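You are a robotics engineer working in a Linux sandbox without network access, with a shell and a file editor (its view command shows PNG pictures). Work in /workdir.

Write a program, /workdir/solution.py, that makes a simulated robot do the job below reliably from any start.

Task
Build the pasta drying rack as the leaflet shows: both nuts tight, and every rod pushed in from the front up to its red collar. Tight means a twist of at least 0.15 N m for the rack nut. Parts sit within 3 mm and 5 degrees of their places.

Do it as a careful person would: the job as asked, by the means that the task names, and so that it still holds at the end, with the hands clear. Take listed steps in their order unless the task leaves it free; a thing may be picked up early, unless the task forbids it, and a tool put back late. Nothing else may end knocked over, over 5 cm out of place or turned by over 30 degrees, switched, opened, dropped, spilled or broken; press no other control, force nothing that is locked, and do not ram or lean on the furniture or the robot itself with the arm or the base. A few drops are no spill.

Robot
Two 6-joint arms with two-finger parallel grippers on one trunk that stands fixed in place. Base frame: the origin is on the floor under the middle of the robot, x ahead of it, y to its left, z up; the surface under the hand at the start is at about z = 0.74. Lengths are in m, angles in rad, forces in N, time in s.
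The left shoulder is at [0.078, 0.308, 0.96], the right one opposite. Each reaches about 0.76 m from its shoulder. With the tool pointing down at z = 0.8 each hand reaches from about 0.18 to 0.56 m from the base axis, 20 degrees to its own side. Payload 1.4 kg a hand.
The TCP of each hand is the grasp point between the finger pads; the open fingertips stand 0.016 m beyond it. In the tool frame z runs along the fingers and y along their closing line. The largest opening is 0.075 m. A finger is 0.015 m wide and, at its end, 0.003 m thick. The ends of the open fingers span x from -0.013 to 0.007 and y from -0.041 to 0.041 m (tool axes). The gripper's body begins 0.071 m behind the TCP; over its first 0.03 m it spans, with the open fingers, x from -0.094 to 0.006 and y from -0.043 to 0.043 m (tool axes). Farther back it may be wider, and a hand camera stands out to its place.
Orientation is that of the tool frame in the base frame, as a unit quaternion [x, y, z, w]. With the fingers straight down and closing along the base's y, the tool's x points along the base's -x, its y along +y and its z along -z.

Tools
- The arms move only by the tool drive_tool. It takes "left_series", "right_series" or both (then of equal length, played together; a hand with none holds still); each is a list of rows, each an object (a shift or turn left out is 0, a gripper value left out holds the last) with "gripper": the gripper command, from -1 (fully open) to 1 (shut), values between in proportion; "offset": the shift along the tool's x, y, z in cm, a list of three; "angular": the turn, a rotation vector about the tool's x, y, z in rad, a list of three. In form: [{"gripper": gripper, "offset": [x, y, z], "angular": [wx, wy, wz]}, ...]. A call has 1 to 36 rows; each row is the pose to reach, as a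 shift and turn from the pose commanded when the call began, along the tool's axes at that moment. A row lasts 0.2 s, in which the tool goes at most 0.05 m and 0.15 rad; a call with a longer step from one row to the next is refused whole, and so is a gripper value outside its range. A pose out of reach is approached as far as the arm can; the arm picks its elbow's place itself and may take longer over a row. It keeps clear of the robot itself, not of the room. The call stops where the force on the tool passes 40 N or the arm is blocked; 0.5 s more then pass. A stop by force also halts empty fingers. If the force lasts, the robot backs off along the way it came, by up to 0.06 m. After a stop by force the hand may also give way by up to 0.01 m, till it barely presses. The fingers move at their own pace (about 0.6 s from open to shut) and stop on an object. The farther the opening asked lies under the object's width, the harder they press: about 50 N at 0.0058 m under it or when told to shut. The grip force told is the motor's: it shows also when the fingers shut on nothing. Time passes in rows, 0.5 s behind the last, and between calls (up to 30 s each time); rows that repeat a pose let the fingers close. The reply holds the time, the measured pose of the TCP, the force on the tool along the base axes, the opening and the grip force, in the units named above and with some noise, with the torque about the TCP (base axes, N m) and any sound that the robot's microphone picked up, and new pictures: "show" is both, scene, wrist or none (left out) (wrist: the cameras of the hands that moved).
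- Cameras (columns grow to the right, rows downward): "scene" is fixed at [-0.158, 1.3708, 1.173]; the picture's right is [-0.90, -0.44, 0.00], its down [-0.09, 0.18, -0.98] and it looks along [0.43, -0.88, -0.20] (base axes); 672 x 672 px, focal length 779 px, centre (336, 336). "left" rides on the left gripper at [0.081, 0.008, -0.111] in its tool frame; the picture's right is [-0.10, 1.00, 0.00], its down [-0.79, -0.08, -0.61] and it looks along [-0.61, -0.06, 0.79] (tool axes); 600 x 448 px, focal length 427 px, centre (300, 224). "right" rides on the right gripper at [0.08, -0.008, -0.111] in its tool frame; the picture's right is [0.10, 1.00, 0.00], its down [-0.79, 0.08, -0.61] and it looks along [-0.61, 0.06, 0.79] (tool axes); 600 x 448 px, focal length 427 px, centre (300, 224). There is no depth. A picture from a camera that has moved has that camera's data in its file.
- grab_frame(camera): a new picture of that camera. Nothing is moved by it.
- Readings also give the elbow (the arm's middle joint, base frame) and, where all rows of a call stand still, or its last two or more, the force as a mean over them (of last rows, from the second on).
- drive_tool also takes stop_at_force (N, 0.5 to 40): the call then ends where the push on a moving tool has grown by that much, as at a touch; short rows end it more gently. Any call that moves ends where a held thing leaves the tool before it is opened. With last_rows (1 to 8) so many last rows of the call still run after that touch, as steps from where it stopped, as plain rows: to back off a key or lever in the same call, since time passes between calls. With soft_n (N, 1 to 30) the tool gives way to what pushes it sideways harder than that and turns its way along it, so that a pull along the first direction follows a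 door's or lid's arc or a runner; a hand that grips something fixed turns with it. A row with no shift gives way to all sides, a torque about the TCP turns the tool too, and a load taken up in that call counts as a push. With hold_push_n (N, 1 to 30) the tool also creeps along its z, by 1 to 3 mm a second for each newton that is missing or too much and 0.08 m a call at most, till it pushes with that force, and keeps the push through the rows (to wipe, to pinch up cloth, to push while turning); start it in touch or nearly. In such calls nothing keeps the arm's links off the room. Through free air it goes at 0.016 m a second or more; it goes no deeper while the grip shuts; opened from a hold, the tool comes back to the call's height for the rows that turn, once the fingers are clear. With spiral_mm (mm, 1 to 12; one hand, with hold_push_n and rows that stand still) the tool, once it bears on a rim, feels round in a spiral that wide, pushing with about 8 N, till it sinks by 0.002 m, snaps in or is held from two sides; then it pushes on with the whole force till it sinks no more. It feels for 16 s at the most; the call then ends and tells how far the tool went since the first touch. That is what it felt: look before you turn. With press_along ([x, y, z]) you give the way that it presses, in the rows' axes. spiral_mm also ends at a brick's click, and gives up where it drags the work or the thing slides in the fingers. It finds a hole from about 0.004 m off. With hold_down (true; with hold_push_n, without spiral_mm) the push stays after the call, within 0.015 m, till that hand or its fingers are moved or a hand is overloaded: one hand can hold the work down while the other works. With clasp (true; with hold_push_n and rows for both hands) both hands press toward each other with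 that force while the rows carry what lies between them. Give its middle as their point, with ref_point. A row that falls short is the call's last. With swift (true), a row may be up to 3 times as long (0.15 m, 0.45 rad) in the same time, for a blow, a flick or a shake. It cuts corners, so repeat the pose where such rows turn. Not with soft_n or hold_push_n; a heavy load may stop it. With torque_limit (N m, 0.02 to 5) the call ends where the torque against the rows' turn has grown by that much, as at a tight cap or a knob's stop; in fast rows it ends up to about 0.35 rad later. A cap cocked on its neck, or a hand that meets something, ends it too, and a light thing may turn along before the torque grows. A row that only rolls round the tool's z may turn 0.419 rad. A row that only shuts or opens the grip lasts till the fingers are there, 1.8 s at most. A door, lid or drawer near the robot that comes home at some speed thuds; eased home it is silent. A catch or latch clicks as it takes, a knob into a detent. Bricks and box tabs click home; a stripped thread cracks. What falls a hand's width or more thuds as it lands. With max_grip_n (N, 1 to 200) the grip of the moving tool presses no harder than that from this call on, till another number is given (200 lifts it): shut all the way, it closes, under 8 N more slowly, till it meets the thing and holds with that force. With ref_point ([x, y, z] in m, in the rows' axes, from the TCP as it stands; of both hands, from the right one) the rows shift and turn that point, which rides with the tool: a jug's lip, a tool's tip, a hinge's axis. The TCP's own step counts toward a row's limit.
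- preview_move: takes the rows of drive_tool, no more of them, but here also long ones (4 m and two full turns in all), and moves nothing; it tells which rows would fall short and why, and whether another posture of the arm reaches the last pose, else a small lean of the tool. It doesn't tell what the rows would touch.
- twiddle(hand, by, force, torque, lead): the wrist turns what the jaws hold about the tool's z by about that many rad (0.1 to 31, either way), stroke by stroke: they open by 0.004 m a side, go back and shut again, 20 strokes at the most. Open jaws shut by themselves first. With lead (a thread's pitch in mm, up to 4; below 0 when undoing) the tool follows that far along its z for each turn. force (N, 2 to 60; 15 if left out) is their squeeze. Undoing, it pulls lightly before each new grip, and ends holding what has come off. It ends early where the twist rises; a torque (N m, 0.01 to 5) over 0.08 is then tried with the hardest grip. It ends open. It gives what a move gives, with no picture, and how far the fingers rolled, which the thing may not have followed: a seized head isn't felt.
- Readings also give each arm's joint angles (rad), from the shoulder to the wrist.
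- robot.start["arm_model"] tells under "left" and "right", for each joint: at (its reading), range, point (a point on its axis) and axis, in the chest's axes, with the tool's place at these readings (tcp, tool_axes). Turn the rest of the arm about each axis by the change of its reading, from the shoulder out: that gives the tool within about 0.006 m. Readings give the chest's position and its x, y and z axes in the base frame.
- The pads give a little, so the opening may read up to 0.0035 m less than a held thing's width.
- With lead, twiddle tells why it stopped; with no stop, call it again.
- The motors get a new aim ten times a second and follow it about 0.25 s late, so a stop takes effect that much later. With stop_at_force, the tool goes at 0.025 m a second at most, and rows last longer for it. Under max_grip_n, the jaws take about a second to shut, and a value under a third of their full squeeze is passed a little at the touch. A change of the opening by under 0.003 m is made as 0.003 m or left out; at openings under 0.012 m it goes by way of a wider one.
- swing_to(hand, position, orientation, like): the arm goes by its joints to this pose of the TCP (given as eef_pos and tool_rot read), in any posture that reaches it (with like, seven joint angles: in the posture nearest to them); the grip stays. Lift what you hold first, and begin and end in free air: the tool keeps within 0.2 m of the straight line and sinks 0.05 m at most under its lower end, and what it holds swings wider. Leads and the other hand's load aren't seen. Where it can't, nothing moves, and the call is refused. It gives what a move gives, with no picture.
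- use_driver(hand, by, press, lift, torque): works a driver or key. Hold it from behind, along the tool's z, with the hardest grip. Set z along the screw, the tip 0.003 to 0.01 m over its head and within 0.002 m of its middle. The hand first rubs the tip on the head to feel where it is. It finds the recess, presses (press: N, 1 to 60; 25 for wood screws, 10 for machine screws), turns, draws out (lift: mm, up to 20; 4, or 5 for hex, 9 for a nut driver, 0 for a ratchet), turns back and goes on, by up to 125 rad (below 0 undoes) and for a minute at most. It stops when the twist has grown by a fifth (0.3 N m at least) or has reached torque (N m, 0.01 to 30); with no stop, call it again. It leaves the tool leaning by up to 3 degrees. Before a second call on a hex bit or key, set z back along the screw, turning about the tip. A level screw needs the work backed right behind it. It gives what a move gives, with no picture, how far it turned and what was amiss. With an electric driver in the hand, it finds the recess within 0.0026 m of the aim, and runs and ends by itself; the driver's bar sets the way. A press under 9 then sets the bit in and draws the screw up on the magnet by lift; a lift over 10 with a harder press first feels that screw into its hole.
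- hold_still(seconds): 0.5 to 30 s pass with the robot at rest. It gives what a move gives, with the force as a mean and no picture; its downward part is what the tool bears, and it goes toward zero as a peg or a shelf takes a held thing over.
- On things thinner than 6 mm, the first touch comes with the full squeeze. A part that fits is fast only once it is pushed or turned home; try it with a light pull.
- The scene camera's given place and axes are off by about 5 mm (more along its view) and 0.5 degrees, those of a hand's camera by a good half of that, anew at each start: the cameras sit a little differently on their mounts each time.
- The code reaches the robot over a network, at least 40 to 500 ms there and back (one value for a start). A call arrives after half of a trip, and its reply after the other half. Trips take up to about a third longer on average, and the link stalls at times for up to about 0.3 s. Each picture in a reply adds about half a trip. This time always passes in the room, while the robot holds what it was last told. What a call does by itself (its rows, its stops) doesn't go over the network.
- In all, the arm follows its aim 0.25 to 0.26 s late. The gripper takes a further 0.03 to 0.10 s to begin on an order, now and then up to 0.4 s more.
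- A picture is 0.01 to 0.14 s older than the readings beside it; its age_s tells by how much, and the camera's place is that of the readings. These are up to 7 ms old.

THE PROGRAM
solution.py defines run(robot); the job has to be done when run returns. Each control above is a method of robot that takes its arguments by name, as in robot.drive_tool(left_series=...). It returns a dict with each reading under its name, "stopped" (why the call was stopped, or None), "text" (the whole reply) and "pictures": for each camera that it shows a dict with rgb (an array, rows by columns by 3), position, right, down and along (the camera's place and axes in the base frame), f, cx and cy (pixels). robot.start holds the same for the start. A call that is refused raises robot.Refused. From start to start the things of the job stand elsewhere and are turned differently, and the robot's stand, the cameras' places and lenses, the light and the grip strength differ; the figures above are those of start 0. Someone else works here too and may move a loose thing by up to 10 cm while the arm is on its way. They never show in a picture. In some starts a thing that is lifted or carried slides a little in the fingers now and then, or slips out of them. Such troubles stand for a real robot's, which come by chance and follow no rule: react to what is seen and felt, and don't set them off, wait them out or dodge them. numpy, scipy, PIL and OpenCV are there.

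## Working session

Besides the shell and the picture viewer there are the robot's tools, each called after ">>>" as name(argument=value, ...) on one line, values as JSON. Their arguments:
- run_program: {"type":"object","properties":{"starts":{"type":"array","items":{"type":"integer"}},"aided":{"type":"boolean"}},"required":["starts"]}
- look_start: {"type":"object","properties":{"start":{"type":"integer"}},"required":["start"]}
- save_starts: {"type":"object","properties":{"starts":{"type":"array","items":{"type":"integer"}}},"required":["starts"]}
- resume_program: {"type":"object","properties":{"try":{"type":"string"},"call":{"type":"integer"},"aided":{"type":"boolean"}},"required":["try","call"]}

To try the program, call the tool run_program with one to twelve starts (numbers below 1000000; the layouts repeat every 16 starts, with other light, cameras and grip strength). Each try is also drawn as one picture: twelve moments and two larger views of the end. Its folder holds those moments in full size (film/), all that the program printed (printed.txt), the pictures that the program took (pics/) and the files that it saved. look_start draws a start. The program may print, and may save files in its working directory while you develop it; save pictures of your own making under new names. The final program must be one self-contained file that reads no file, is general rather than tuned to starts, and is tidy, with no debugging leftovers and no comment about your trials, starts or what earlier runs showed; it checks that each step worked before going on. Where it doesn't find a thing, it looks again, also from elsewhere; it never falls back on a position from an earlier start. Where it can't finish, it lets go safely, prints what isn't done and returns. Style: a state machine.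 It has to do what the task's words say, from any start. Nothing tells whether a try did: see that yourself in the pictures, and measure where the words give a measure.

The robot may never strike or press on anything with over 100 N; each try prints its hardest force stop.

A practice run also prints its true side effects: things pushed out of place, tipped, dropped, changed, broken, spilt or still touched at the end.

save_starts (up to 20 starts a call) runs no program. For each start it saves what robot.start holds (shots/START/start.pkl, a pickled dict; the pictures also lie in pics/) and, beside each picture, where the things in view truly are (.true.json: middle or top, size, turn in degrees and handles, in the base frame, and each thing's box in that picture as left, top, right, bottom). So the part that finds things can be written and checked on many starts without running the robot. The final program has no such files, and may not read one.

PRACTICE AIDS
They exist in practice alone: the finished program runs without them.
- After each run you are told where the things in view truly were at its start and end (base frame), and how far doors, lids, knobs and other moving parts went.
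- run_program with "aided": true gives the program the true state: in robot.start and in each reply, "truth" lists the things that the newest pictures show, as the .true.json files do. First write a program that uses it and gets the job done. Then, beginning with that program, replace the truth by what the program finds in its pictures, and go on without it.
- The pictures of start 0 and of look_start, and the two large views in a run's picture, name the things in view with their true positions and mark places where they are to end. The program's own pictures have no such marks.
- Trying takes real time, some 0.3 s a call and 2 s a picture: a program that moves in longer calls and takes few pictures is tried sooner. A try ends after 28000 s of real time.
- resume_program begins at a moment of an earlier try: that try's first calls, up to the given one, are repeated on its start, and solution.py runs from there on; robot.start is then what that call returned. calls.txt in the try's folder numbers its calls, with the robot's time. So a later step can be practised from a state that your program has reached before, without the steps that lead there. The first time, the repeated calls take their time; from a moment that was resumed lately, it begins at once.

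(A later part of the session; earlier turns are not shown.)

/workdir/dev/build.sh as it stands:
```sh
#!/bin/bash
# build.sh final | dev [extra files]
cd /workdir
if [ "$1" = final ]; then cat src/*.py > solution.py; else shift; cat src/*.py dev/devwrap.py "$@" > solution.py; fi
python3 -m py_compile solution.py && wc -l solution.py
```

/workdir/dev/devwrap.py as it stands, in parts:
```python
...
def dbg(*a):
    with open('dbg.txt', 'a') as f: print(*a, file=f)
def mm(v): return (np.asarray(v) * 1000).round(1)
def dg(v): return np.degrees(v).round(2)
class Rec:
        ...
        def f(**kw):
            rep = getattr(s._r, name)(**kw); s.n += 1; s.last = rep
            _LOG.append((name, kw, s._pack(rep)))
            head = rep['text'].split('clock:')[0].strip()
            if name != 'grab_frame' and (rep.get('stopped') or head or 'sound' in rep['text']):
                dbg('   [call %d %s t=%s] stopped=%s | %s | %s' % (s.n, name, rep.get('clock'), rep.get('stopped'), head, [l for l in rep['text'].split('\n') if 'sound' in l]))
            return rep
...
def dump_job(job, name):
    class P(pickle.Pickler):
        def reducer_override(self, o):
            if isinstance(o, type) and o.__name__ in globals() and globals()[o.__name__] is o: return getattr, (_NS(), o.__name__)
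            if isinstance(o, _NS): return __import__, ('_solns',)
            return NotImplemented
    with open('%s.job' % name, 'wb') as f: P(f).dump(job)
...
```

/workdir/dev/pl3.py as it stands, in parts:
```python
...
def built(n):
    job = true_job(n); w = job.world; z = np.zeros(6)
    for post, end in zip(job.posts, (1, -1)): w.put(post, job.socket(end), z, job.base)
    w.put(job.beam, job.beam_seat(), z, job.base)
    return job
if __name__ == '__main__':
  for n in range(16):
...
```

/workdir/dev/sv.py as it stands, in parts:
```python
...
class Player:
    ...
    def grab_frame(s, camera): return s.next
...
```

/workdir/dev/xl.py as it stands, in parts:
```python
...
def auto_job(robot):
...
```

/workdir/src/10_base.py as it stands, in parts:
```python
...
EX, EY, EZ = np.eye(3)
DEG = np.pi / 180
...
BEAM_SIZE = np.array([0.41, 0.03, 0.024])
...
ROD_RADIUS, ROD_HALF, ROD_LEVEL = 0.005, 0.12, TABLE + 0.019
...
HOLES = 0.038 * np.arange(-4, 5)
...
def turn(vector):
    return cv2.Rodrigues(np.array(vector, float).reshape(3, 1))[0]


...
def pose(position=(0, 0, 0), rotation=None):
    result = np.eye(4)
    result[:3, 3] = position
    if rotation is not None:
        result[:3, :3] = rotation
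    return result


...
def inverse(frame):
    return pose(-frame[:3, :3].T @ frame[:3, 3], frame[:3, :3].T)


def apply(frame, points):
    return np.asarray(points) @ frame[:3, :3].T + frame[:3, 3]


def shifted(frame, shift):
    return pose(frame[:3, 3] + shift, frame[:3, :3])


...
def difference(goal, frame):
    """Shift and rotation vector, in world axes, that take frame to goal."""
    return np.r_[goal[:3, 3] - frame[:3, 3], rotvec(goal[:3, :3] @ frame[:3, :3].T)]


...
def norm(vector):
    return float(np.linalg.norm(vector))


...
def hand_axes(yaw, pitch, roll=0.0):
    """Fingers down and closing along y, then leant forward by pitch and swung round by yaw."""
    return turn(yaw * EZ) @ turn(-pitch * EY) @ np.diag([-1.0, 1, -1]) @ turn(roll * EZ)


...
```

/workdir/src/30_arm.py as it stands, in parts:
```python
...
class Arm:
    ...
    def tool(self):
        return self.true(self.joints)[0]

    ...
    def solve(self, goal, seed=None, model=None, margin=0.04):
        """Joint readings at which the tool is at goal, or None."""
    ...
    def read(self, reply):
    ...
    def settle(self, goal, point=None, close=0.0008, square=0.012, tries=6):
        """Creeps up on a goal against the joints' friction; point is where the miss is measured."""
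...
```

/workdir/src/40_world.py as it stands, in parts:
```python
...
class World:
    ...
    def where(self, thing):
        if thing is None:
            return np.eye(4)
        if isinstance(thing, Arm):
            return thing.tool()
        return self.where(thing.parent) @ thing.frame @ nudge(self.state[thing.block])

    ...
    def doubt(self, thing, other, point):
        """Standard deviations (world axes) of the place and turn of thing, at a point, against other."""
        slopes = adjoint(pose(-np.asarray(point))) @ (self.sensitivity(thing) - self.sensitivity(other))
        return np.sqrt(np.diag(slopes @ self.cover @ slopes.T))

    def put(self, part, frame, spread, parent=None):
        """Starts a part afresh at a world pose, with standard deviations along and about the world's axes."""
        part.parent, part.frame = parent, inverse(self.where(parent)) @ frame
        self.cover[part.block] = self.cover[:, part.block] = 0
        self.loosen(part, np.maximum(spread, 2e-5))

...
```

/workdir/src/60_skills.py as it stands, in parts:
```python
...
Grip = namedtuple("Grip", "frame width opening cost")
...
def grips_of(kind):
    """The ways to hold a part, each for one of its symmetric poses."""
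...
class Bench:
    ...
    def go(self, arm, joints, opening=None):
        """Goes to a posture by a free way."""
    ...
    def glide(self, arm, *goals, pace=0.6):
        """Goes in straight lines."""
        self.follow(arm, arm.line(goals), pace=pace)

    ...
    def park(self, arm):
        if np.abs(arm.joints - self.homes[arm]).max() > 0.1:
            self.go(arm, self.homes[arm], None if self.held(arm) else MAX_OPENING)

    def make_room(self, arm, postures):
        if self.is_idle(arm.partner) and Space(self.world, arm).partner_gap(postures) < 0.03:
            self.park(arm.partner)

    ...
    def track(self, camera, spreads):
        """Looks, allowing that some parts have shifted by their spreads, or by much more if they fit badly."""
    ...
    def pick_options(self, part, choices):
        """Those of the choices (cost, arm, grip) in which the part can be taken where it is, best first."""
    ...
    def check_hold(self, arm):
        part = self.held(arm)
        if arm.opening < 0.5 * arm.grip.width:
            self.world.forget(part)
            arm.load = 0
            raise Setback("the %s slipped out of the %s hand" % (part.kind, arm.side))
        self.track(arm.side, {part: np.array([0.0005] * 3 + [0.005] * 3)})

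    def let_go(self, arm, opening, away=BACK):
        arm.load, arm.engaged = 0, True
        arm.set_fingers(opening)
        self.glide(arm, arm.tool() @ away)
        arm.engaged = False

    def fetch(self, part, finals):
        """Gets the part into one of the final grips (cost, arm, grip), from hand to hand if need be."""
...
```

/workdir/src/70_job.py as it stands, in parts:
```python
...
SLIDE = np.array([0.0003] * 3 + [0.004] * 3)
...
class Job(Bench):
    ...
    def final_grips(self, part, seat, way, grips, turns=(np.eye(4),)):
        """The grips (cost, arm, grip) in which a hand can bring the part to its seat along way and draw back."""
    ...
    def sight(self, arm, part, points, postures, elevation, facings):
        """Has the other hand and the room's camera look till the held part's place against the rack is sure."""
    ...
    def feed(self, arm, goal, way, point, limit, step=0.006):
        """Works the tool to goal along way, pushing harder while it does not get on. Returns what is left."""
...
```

```bash
cd /workdir; for d in runs/017* runs/018*; do echo $d; grep -v '^  pic\|feed left' $d/dbg.txt | cut -c1-130 | awk '!/^stroke/ || $2%6==0 || $4>5.7'; done
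```

```text
runs/017_start14
loaded /workdir/runs/012_start14/c160.job
===== fit_nut 160
fetch nut left cost 1.53 [-7.4  0.  18.3]
confirm nut 18 26
confirm nut 16 26
grasp nut left width 26.5 miss [0.3 0.6 0.1]
doubts [1.4]
doubts [1.3]
nut miss [-0.4  0.1 16.2]
nut left 6.0 [-1.9 -1.1  6. ]
stroke 0 turns 0.25 386.8 [ 0.1 -1.2  0.5] 26.9 0.06
stroke 6 turns 1.75 468.0 [ 0.2 -0.7  0.9] 26.9 0.06
stroke 12 turns 3.25 547.6 [ 0.4 -1.  -0.4] 26.9 0.09
stroke 18 turns 4.75 628.7 [-0.1 -1.  -0.1] 27.0 0.03
stroke 22 turns 5.75 684.0 [ 0.6 -1.  -0. ] 27.0 0.06
   [call 289 drive_tool t=694.8] stopped=stopped in row 6 (left hand): the torque grew by the amount asked; the commanded pose is 
stroke 23 turns 5.83 694.8 [-0.8 -5.5 -0.5] 26.7 -0.05
   wring 1.05 0.26
   wring 0.99 0.27
   wring 1.45 0.3
   wring 1.16 0.29
   wring 1.32 0.28
   wring 1.15 0.26
   wring 1.41 0.34
   wring 0.96 0.31
   wring 1.15 0.29
   [call 306 drive_tool t=719.3] stopped=stopped in row 3 (left hand): the torque grew by the amount asked; the commanded pose is 
stroke 24 turns 5.85 719.3 [-1.5 -7.5  0.3] 26.7 -0.12
   wring 0.8 0.29
   wring 0.41 0.36
   wring 0.53 0.46
===== fit_nut 317
fetch nut right cost 2.21 [-7.4  0.  18.3]
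confirm nut 17 26
confirm nut 18 26
grasp nut right width 27.0 miss [0.3 0.8 1. ]
doubts [1.8]
doubts [1.5]
nut miss [-0.2 -0.2 15.6]
nut left 5.1 [-0.5 -0.7  5.1]
stroke 0 turns 0.17 798.9 [-1.2  0.8  0.1] 27.2 0.08
stroke 6 turns 1.16 870.2 [-2.   0.9 -5.6] 27.0 -0.04
stroke 12 turns 2.16 943.4 [-0.2  0.2  0.7] 27.2 0.05
stroke 18 turns 3.16 1013.2 [-0.6  0.9  1. ] 27.2 0.05
stroke 24 turns 4.16 1087.0 [-0.9  1.  -3.3] 27.3 0.11
stroke 30 turns 5.15 1158.8 [ 0.5  1.  -0.6] 27.3 0.09
stroke 34 turns 5.82 1205.9 [-0.5  0.9 -0.5] 26.7 0.18
   [call 540 drive_tool t=1217.0] stopped=stopped in row 6 (right hand): the torque grew by the amount asked; the commanded pose i
stroke 35 turns 5.89 1217.0 [ 1.7 -2.3  0.2] 26.6 -0.29
   wring 0.44 0.21
   wring 0.2 0.21
   truth base [0.497, 0.167, 0.754] -91.0 0 est-true [15.8  1.4  0.1] yaw 89.0
   truth beam [0.497, 0.168, 0.97] 89.0 180 est-true [14.8 -0.3  0.8] yaw 88.94
   truth post [0.493, -0.018, 0.872] -3.0 0 est-true [16.  -0.1  0.4] yaw 89.04
   truth post [0.5, 0.353, 0.872] -93.0 0 est-true [15.9  1.6  0.3] yaw -1.1
   truth nut [0.493, -0.018, 0.992] -127.0 0 est-true [15.8 -0.3  0.6] yaw 0.03
   truth nut [0.5, 0.353, 0.992] -151.0 0 est-true [15.8  1.7  0.9] yaw -0.12
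real s 575 calls 549
runs/018_start5
loaded /workdir/runs/012_start5/c176.job
===== fit_nut 176
hand-over options 0 0 None []
hand-over options 0 0 None []
fetch nut left cost 1.81 [-2.   0.  21.5]
confirm nut 0 0
confirm nut 0 0
grasp nut left width 26.8 miss [-0.3 -0.4  0.5]
hand-over options 0 0 None []
hand-over options 0 0 None []
Traceback (most recent call last):
  File "solution.py", line 1823, in run
    try: (globals().get('dev_main') or _run)(r)
         ~~~~~~~~~~~~~~~~~~~~~~~~~~~~~~~~~~~^^^
  File "solution.py", line 1902, in dev_main
    dbg('=====', step.__name__, robot.n); step(); dump_job(job, 'c%d' % robot.n)
                                          ~~~~^^
  File "solution.py", line 1690, in fit_nut
    arm = self.fetch(nut, self.turning_grips(post))
  File "solution.py", line 1500, in fetch
    raise Setback("no grip on the %s lets it be put in" % part.kind)
<run_path>.Setback: no grip on the nut lets it be put in

real s 11 calls 186
```

```bash
cd /workdir; cat >> src/70_job.py <<'EOF'

    # ---- rods

    def rod_seat(self, hole):
        return self.world.where(self.beam) @ pose(hole * EX, turn(-np.pi / 2 * EZ))
EOF
cat > dev/x11.py <<'EOF'

def rack(robot):
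    robot.grab_frame(camera='scene')
    return ' '.join('%s %s %s/%s' % (t['name'].split()[1], t['centre'], t['yaw'], t['tilt']) for t in robot.last['truth'] if t['name'] in ('rack base', 'rack beam') or (t['name'] == 'drying rod' and t['centre'][2] > 0.8))
def dev_main(robot):
    self = job = auto_job(robot); world = self.world
    arm = self.arms[0]
    self.let_go(arm, 0.045, inverse(arm.tool()) @ shifted(arm.tool(), 0.025 * EZ))
    for a in self.arms: self.park(a)
    hole = HOLES[3]; STROKE = ROD_HALF + BEAM_SIZE[1] / 2
    def way(): return self.rod_seat(hole)[:3, 0]
    rod = min(self.rods, key=lambda r: abs(world.where(r)[1, 3] + 0.31))
    finals = self.final_grips(rod, self.rod_seat(hole), (STROKE + 0.015) * way(), [g for g in grips_of('rod') if g.frame[0, 3] < 0])
    dbg([(round(f[0], 2), f[1].side) for f in finals])
    arm = self.fetch(rod, finals)
    def goal(out): return shifted(self.rod_seat(hole), -out * way()) @ inverse(rod.frame)
    def miss(): return apply(inverse(self.rod_seat(hole)) @ world.where(rod), ROD_HALF * EX) + BEAM_SIZE[1] / 2 * EX
    postures = [arm.solve(goal(h)) for h in (0, 0.07, STROKE + 0.015)]
    self.make_room(arm, postures); self.go(arm, postures[-1]); self.check_hold(arm); arm.engaged = True
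    mouth = apply(self.rod_seat(hole), -BEAM_SIZE[1] / 2 * EX)
    dbg('own doubt', mm(world.doubt(rod, self.beam, mouth)))
    self.sight(arm, rod, [mouth - 0.01 * way()], postures, 30, [-EY * arm.sign - 0.5 * EX, -EX])
    dbg(mm(world.doubt(rod, self.beam, mouth)), rack(robot))
    for _ in range(3):
        self.glide(arm, goal(STROKE + 0.004), pace=0.3)
        arm.settle(goal(STROKE + 0.004), mouth - 0.004 * way())
        self.track(arm.partner.side, {rod: SLIDE / 2})
        dbg('rod miss', mm(miss()), dg(difference(arm.tool(), goal(0))[3:]), rack(robot))
        if norm(miss()[1:]) < 0.001: break
    dump_job(job, 'c%d' % robot.n)
    for out in (STROKE - 0.006, STROKE - 0.02, STROKE - 0.04, 0.06, 0.02, 0.006, 0):
        left = self.feed(arm, goal(out), way(), None, 2.5)
        dbg('to', mm(out), 'left', mm(left), mm(miss()), dg(difference(arm.tool(), goal(0))[3:]), rack(robot))
        dump_job(job, 'c%d' % robot.n)
        if left > 0.003: break
    self.track(arm.partner.side, {rod: SLIDE / 2})
EOF
dev/build.sh dev dev/hooks.py dev/xl.py dev/x11.py
```

```text
1938 solution.py
```

>>> resume_program(try="015_start0", call=332, aided=true)

```text
start 0: the program ran to its end; ended at 942 s after 74 calls; force stops 0; side effects: rack rod4 is still touched; picture: runs/019_start0/film.png
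truly, at the start (base frame, m): rack base middle [0.381, -0.014, 0.754], turned 89.0 degrees; rack post middle [0.501, 0.163, 0.87], turned -69.0 degrees; rack post middle [0.567, -0.005, 0.87], turned -69.0 degrees; rack beam middle [0.259, 0.018, 0.752], turned -95.0 degrees; drying rod middle [0.492, 0.373, 0.759], turned -105.0 degrees; drying rod middle [0.483, 0.339, 0.759], turned -105.0 degrees; drying rod middle [0.475, 0.308, 0.759], turned -105.0 degrees; drying rod middle [0.466, 0.276, 0.759], turned -105.0 degrees; drying rod middle [0.433, -0.31, 0.759], turned -105.0 degrees; drying rod middle [0.425, -0.342, 0.759], turned -105.0 degrees; drying rod middle [0.416, -0.374, 0.759], turned -105.0 degrees; drying rod middle [0.407, -0.406, 0.759], turned -105.0 degrees; drying rod middle [0.398, -0.439, 0.759], turned -105.0 degrees; rack nut middle [0.253, 0.316, 0.75], turned -93.0 degrees; rod cradle middle [0.479, 0.324, 0.75], turned -105.0 degrees; rod cradle middle [0.416, -0.374, 0.75], turned -105.0 degrees
truly, at the end (base frame, m): rack base middle [0.381, -0.014, 0.754], turned 89.0 degrees; rack post middle [0.385, 0.172, 0.872], turned -92.0 degrees; rack post middle [0.383, -0.2, 0.872], turned -1.0 degrees; rack beam middle [0.387, -0.014, 0.97], turned -90.0 degrees; drying rod middle [0.492, 0.373, 0.759], turned -105.0 degrees; drying rod middle [0.483, 0.339, 0.759], turned -105.0 degrees; drying rod middle [0.475, 0.308, 0.759], turned -105.0 degrees; drying rod middle [0.466, 0.276, 0.759], turned -105.0 degrees; drying rod middle [0.387, -0.052, 0.971], turned -91.0 degrees; drying rod middle [0.425, -0.342, 0.759], turned -105.0 degrees; drying rod middle [0.416, -0.374, 0.759], turned -105.0 degrees; drying rod middle [0.408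, -0.406, 0.759], turned -105.0 degrees; drying rod middle [0.399, -0.438, 0.759], turned -105.0 degrees; rack nut middle [0.386, 0.172, 0.992], turned -16.0 degrees; rack nut middle [0.246, -0.226, 0.75], turned -104.0 degrees; post rest middle [0.534, 0.079, 0.753], turned -69.0 degrees
```

```bash
cd /workdir; cut -c1-200 runs/019*/dbg.txt
```

```text
loaded /workdir/runs/015_start0/c332.job
[(0.25, 'left'), (0.4, 'left'), (0.0, 'right'), (0.71, 'right'), (0.4, 'right')]
fetch rod right cost 0.88 [-42.   0.   5.]
  pic 1 c338 right jump [-0.3 -0.1  0.1] [-0.04  0.06 -0.1 ] 0.2s base:5/5 post:19/22 rod:78/82,39/42,60/66,47/56,52/54
confirm rod 78 82
  pic 2 c340 right jump [-0.3 -0.1 -0.1] [-0.01  0.08 -0.05] 0.3s base:6/6 post:13/14 rod:72/78,30/33,52/57,41/54,33/36
confirm rod 72 78
grasp rod right width 8.7 miss [-2.3  0.7 -0.8]
  pic 3 c344 right jump [-0.4  0.1 -0.3] [ 0.02  0.16 -0.03] 0.6s base:6/6 post:14/17 rod:27/28,46/50,65/71,58/66,23/40
  pic 4 c346 right jump [-0.   0.3  0.1] [ 0.02 -0.07  0.02] 0.4s base:60/60 beam:32/46 rest:47/48 post:72/82,79/84 nut:9/9,7/16 rod:26/28,37/41,12/15,39/40,12/14,48/51
own doubt [ 1.3  0.5  3.  26.  16.6  2.6]
  pic 5 c347 scene jump [ 0.  -0.1 -0.1] [-0.   -0.01 -0.  ] 0.3s base:54/58 beam:63/76 rest:56/56 post:62/67,65/81 rod:24/44,40/77,34/53,67/97,22/53,64/97,36/49,75/97,60/96
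doubts [1.9]
  pic 6 c349 left jump [0.3 0.2 0.3] [-0.03 -0.08  0.09] 0.2s base:21/21 beam:46/50 post:15/18 nut:25/28 rod:31/31,41/43,35/45,40/45,38/49
doubts [1.]
  pic 7 c351 left jump [0.  0.1 0. ] [-0.    0.01  0.03] 0.2s base:20/20 beam:46/50 post:13/17 nut:25/28 rod:31/31,42/44,35/45,40/45,37/49
[ 0.3  0.7  0.5 26.3  5.7  4.3] base [0.381, -0.014, 0.754] 89.0/0 beam [0.381, -0.014, 0.97] -91.0/0 rod [0.231, -0.05, 0.971] -90.0/90
  pic 8 c358 left jump [-0. -0. -0.] [-0.01  0.01 -0.01] 0.1s base:20/20 beam:45/50 post:12/17 nut:25/28 rod:27/35,42/44,35/45,40/45,36/49
rod miss [-4.5 -0.4 -0.7] [-0.11  0.11  0.13] base [0.381, -0.014, 0.754] 89.0/0 beam [0.381, -0.014, 0.97] -91.0/0 rod [0.241, -0.051, 0.97] -90.0/90
   feed left 10.5 force 0.0 [ 0.2 -1.9 -0.4]
   feed left 6.9 force 0.0 [-2.8 -3.3 -2.4]
   feed left 3.5 force 0.0 [-4.1 -4.9 -2.9]
   feed left 1.7 force 0.0 [-2.8 -2.9 -1.4]
   feed left 0.5 force 0.0 [-1.2 -0.2  0. ]
   feed left -3.9 force 2.5 [-0.1  2.7  1.1]
to 129.0 left -3.9 [10.  -0.   2.5] [ 0.25 -0.83 -0.34] base [0.381, -0.014, 0.754] 89.0/0 beam [0.384, -0.014, 0.97] -90.0/1 rod [0.255, -0.05, 0.97] -91.0/90
   feed left 10.1 force 0.0 [-0.1  2.7  1.1]
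   feed left 4.8 force 0.0 [-2.2 -5.1 -1.6]
   feed left 0.2 force 0.0 [-5.2 -5.9 -2.5]
to 115.0 left 0.2 [19.8 -0.2 -0. ] [0.07 0.08 0.19] base [0.381, -0.014, 0.754] 89.0/0 beam [0.382, -0.014, 0.97] -91.0/0 rod [0.266, -0.051, 0.97] -91.0/90
   feed left 20.2 force 0.0 [-5.2 -5.9 -2.5]
   feed left 14.9 force 0.0 [-3.2 -3.  -1.4]
   feed left 10.1 force 0.0 [-3.2 -3.3 -2.2]
   feed left 7.1 force 0.0 [-3.7 -2.3 -2.1]
   feed left 3.0 force 0.0 [-3.3 -4.2 -3.5]
   feed left 1.4 force 0.0 [-4.3 -2.9 -1. ]
   feed left 1.3 force 0.0 [-2.5 -2.1 -1.8]
   feed left -5.0 force 2.5 [-2.9 -2.  -1.9]
to 95.0 left -5.0 [45.1 -0.3  1.6] [-0.04 -1.1  -0.35] base [0.381, -0.014, 0.754] 89.0/0 beam [0.384, -0.014, 0.97] -90.0/0 rod [0.291, -0.05, 0.969] -91.0/89
   feed left 30.0 force 0.0 [-2.9 -2.  -1.9]
   feed left 25.4 force 0.0 [-2.5 -3.4 -2. ]
   feed left 20.4 force 0.0 [-3.1 -3.5 -2.9]
   feed left 16.0 force 0.0 [-3.7 -2.8 -2.1]
   feed left 11.8 force 0.0 [-2.7 -0.8 -1.1]
   feed left 6.7 force 0.0 [-3.8 -3.3 -1.4]
   feed left 3.0 force 0.0 [-3.8 -2.7 -2.3]
   feed left 2.8 force 0.0 [-3.7 -3.2 -1.7]
   feed left -5.3 force 2.5 [-2.5 -2.  -1.1]
to 60.0 left -5.3 [80.3 -0.5  2.4] [-0.14 -1.13 -0.18] base [0.381, -0.014, 0.754] 89.0/0 beam [0.383, -0.014, 0.97] -90.0/0 rod [0.326, -0.051, 0.97] -91.0/89
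   feed left 34.7 force 0.0 [-2.5 -2.  -1.1]
   feed left 30.2 force 0.0 [-3.3 -2.6 -0.2]
   feed left 26.6 force 0.0 [-3.3 -2.8 -1.7]
   feed left 22.2 force 0.0 [-4.2 -3.3 -0.4]
   feed left 18.3 force 0.0 [-3.9 -3.7 -2.9]
   feed left 14.3 force 0.0 [-3.7 -3.2 -2.3]
   feed left 9.8 force 0.0 [-5.6 -4.1 -2.5]
   feed left 5.8 force 0.0 [-3.6 -2.8 -2.1]
   feed left 1.5 force 0.0 [-4.9 -3.7 -3. ]
   feed left 1.4 force 0.0 [-2.5 -0.7 -0.9]
   feed left -4.6 force 2.5 [0.6 1.3 0.8]
to 20.0 left -4.6 [119.7   0.    4.1] [ 0.02 -1.36 -0.17] base [0.381, -0.014, 0.754] 89.0/0 beam [0.386, -0.014, 0.971] -90.0/1 rod [0.365, -0.051, 0.971] -91.0/89
   feed left 9.4 force 0.0 [0.6 1.3 0.8]
   feed left 7.0 force 0.0 [-4.2 -3.5 -2.7]
   feed left 3.5 force 0.0 [-3.8 -2.7 -2.2]
   feed left 1.9 force 0.0 [-3.9 -2.  -1.9]
   feed left 1.6 force 0.0 [-2.  -2.9 -1.5]
   feed left -5.2 force 2.5 [-0.3 -0.4 -0.4]
to 6.0 left -5.2 [134.3  -0.3   3.7] [-0.03 -1.32 -0.3 ] base [0.381, -0.014, 0.754] 89.0/0 beam [0.386, -0.014, 0.97] -90.0/1 rod [0.38, -0.052, 0.97] -91.0/89
   feed left 0.8 force 0.0 [-0.3 -0.4 -0.4]
   feed left 2.7 force 0.0 [-5.  -2.1 -2. ]
   feed left -6.0 force 2.5 [-4.9 -3.8 -3. ]
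to 0 left -6.0 [141.1  -0.6   3.4] [ 0.06 -1.28 -0.32] base [0.381, -0.014, 0.754] 89.0/0 beam [0.387, -0.014, 0.97] -90.0/1 rod [0.386, -0.052, 0.971] -91.0/89
  pic 9 c406 left jump [ 0.  -0.1  0. ] [-0.02 -0.02 -0.02] 0.1s base:19/19 beam:0/31 post:12/16 nut:25/28 rod:60/61,38/44,34/46,38/46,31/49
real s 64 calls 406
```

```bash
cd /workdir
cat > dev/pl4.py <<'EOF'
exec(open('/workdir/dev/pl3.py').read().split("if __name__")[0])
STROKE = ROD_HALF + 0.015
for n in map(int, sys.argv[1:]):
    job = built(n); w = job.world; z = np.zeros(6)
    rods = [r for r in job.rods if r.frame is not None]
    picks = {}
    P = (-20, 0, 15, 30, 42, 55)
    G = {p: Grip(pose((-0.042, 0, 0.005), hand_axes(0, p * DEG)), 0.01, 0.021, 0) for p in P}
    for arm in job.arms:
        print(n, arm.side, 'pick', [''.join('x' if job.pick_options(r, [(0, arm, G[p])]) else '.' for p in P) for r in sorted(rods, key=lambda r: r.frame[1, 3])])
    for r, h in zip(job.rods, HOLES): w.put(r, job.rod_seat(h), z, job.beam)
    for arm in job.arms:
        out = []
        for r, h in zip(job.rods, HOLES):
            s = ''
            for p in P:
                f = job.final_grips(r, job.rod_seat(h), (STROKE + 0.012) * job.rod_seat(h)[:3, 0], [G[p]], [pose(rotation=turn(a * DEG * EX)) for a in (0, -20, 20, -35, 35)])
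                f = [c for c, a, g in f if a is arm]
                s += str(min(9, int(3 * f[0]))) if f else '.'
            out.append(s)
        print(n, arm.side, 'hole', out)
EOF
(python3 dev/pl4.py 0 1 2 3 4 5 6 7 > /tmp/a.txt &  python3 dev/pl4.py 8 9 10 11 12 13 14 15 > /tmp/b.txt; wait); cat /tmp/a.txt /tmp/b.txt | tr -d "',[]" | sed 's/left/left /'
```

```text
0 left  pick ...... ...... ...... ...... ...... xxxxx. xxxxxx .xxxxx .xxxxx
0 right pick xxxx.. xxxxx. xxxxx. xxxxx. xxxxxx ...... ...... ...... ......
0 left  hole ..300. ...000 ...000 ...000 ..0000 ..1000 ..0000 ..0001 ..0002
0 right hole ..0103 ..0001 ..0000 ..0000 ..0000 ...000 ...000 ...000 ..0000
1 left  pick ...... ...... ...... .....x ....x. xxxxx. xxxx.. xxx... xxx...
1 right pick xxxx.. xxxxx. xxxxx. xxxxxx xxxxx. ...... ...... ...... ......
1 left  hole ..0000 ...000 ..1000 ..0000 ..0000 ..0002 ..0103 ..0123 ..12..
1 right hole ..0000 ..1000 ...000 ...000 ..0000 ...000 ...00. ...20. ......
2 left  pick ...... ...... ...... ...... ...... xxxxxx xxxxxx .xxxxx .xxxxx
2 right pick .xxxxx .xxxxx .xxxxx .xxxxx .xxxx. ...... ...... ...... ......
2 left  hole ..3000 ...000 ...000 ...000 ..0000 ..1001 ..0002 ..0003 ..0014
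2 right hole ..0001 ..1000 ...000 ...000 ...000 ...000 ...000 ...103 ....2.
3 left  pick ...... ...... ...... ...... ...... .xxxx. .xxxxx .xxxxx .xxxxx
3 right pick .xxxxx .xxxxx .xxxxx .xxxxx .xxxx. ...... ...... ...... ......
3 left  hole ...000 ...000 ...000 ...000 ..0000 ..3000 ..1001 ..0003 ..0004
3 right hole ..1002 ..2001 ...000 ...000 ...000 ...000 ...000 ...201 ....1.
4 left  pick ...... ...... ...... ...... ...... .xxxx. .xxxxx .xxxxx .xxxxx
4 right pick .xxxxx .xxxxx .xxxxx .xxxxx .xxxxx ...... ...... ...... ......
4 left  hole ...203 ...000 ...000 ...000 ..0000 ...000 ..1000 ..0001 ..0003
4 right hole ..0003 ..1002 ...001 ...000 ..0000 ...000 ...000 ...000 ...301
5 left  pick ...... ....x. ...xxx ...xxx ....xx xxx... xxx... xxxxxx xxxxxx
5 right pick xxxx.. xxxxx. xxxxx. xxxx.x xxx... ...... ...... ...... ......
5 left  hole ..2000 ..1000 ..0000 ..0001 ..0012 ..0113 ..0235 ..12.. ......
5 right hole ..0000 ...000 ...000 ...000 ..0001 ...00. ...3.. ...... ......
6 left  pick ...... ...... ...... ...... ...... xxxx.. xxx... xxx... xxx...
6 right pick xxxxx. xxxxx. xxxxx. xxxxx. xxxxx. ...... ...... ...... ......
6 left  hole ..0000 ...000 ...000 ..2000 ..0000 ..0000 ..0002 ..0003 ..0014
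6 right hole ..0001 ..0000 ..1000 ...000 ..0000 ...000 ...000 ...00. ...20.
7 left  pick ...... ...... ...... ...... ...... xxxxxx xxxxx. xxxxx. xxxxx.
7 right pick xxxxxx xxx... xxxx.. xxxx.. xxxx.. .....x ...... ...... ......
7 left  hole ...000 ...000 ...000 ...000 ..0000 ..1000 ..0001 ..0002 ..0003
7 right hole ..012. ..0005 ..0002 ..0001 ..0000 ...000 ...001 ...002 ..000.
8 left  pick ...... ...... ...... ...... ...... .xxxx. .xxxxx .xxxxx .xxxxx
8 right pick .xxxxx .xxxxx .xxxxx .xxxxx .xxx.. ...... ...... ...... ......
8 left  hole ..300. ...000 ...000 ...000 ..0000 ..1000 ..0000 ..0001 ..0012
8 right hole ..0003 ..0002 ..0001 ..1000 ..0000 ...000 ...000 ...000 ..2000
9 left  pick ...... .....x ....x. ....x. ...xxx .xxxx. .xxxx. .xxxxx .xxxxx
9 right pick xxxxxx xxxxxx .xxxx. .xxxx. .xx.xx ...... ...... ...... ......
9 left  hole ...000 ...000 ..1000 ..0001 ..0002 ..0003 ..0014 ..00.. ..01..
9 right hole ..0000 ...000 ...000 ...000 ...000 ...405 ....5. ...... ......
10 left  pick ...... ...... ...... ...... ...... .xxxxx .xxxxx .xxxxx .xxxxx
10 right pick .xxxxx .xxxxx .xxxx. .xxxx. .xxxxx ...... ...... ...... ......
10 left  hole ...000 ...000 ...000 ...000 ..0000 ..3000 ..1001 ..0003 ..0004
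10 right hole ..0002 ..2001 ...000 ...000 ...000 ...000 ...000 ...100 ....1.
11 left  pick ...... ...... ...... ...... ...... .xxxxx .xxxxx .xxxxx .xxxxx
11 right pick ..xxxx .xxxxx .xxxxx .xxxxx .xxxx. ...... ...... ...... ......
11 left  hole ...304 ...000 ...000 ...000 ..0000 ...000 ..2000 ..1001 ..0003
11 right hole ..0003 ..1002 ..2001 ...000 ...000 ...000 ...000 ...000 ...201
12 left  pick ...... ...... ....xx ....xx ...xxx xxxxx. xxxxxx xxxxxx xxxxxx
12 right pick xxxx.. xxxxx. xxxxxx xxxxxx xxxx.x ...... ...... ...... ......
12 left  hole ..0000 ..1000 ..0000 ..0000 ..0001 ..0002 ..0013 ..012. ..1...
12 right hole ..0000 ..2000 ...000 ...000 ..0000 ...00. ...10. ...... ......
13 left  pick ...... ...... ...... ...... ...... xxxxx. xxxxxx xxxxxx xxxxxx
13 right pick xxx... xxxx.. xxxx.. xxxx.. xxxx.. ...... ...... ...... ......
13 left  hole ..100. ...001 ...000 ...000 ..0000 ..1000 ..0000 ..0001 ..0012
13 right hole ..0003 ..0002 ..0000 ..0000 ..0000 ...000 ...000 ...000 ..0000
14 left  pick ...... ...... ...... ...... .....x .xxxx. .xxxxx ..xxxx ..xxxx
14 right pick .xxxxx .xxxxx .xxxxx .xxxx. ..xxxx ...... ...... ...... ......
14 left  hole ..0000 ...000 ...001 ..1002 ..0003 ..0004 ..0015 ..0025 ..0025
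14 right hole ..0000 ...000 ...000 ...201 ....2. ...... ...... ...... ......
15 left  pick ...... ...... ...... ...... ...... .xxxxx .xxxxx .xxxxx .xxxxx
15 right pick .xxxxx .xxxxx .xxxxx .xxxxx .xxxx. ...... ...... ...... ......
15 left  hole ....3. ...402 ...000 ...000 ..1000 ...000 ...000 ...001 ..0002
15 right hole ..0003 ..3002 ...001 ...000 ..0000 ...000 ...000 ...000 ...502
```

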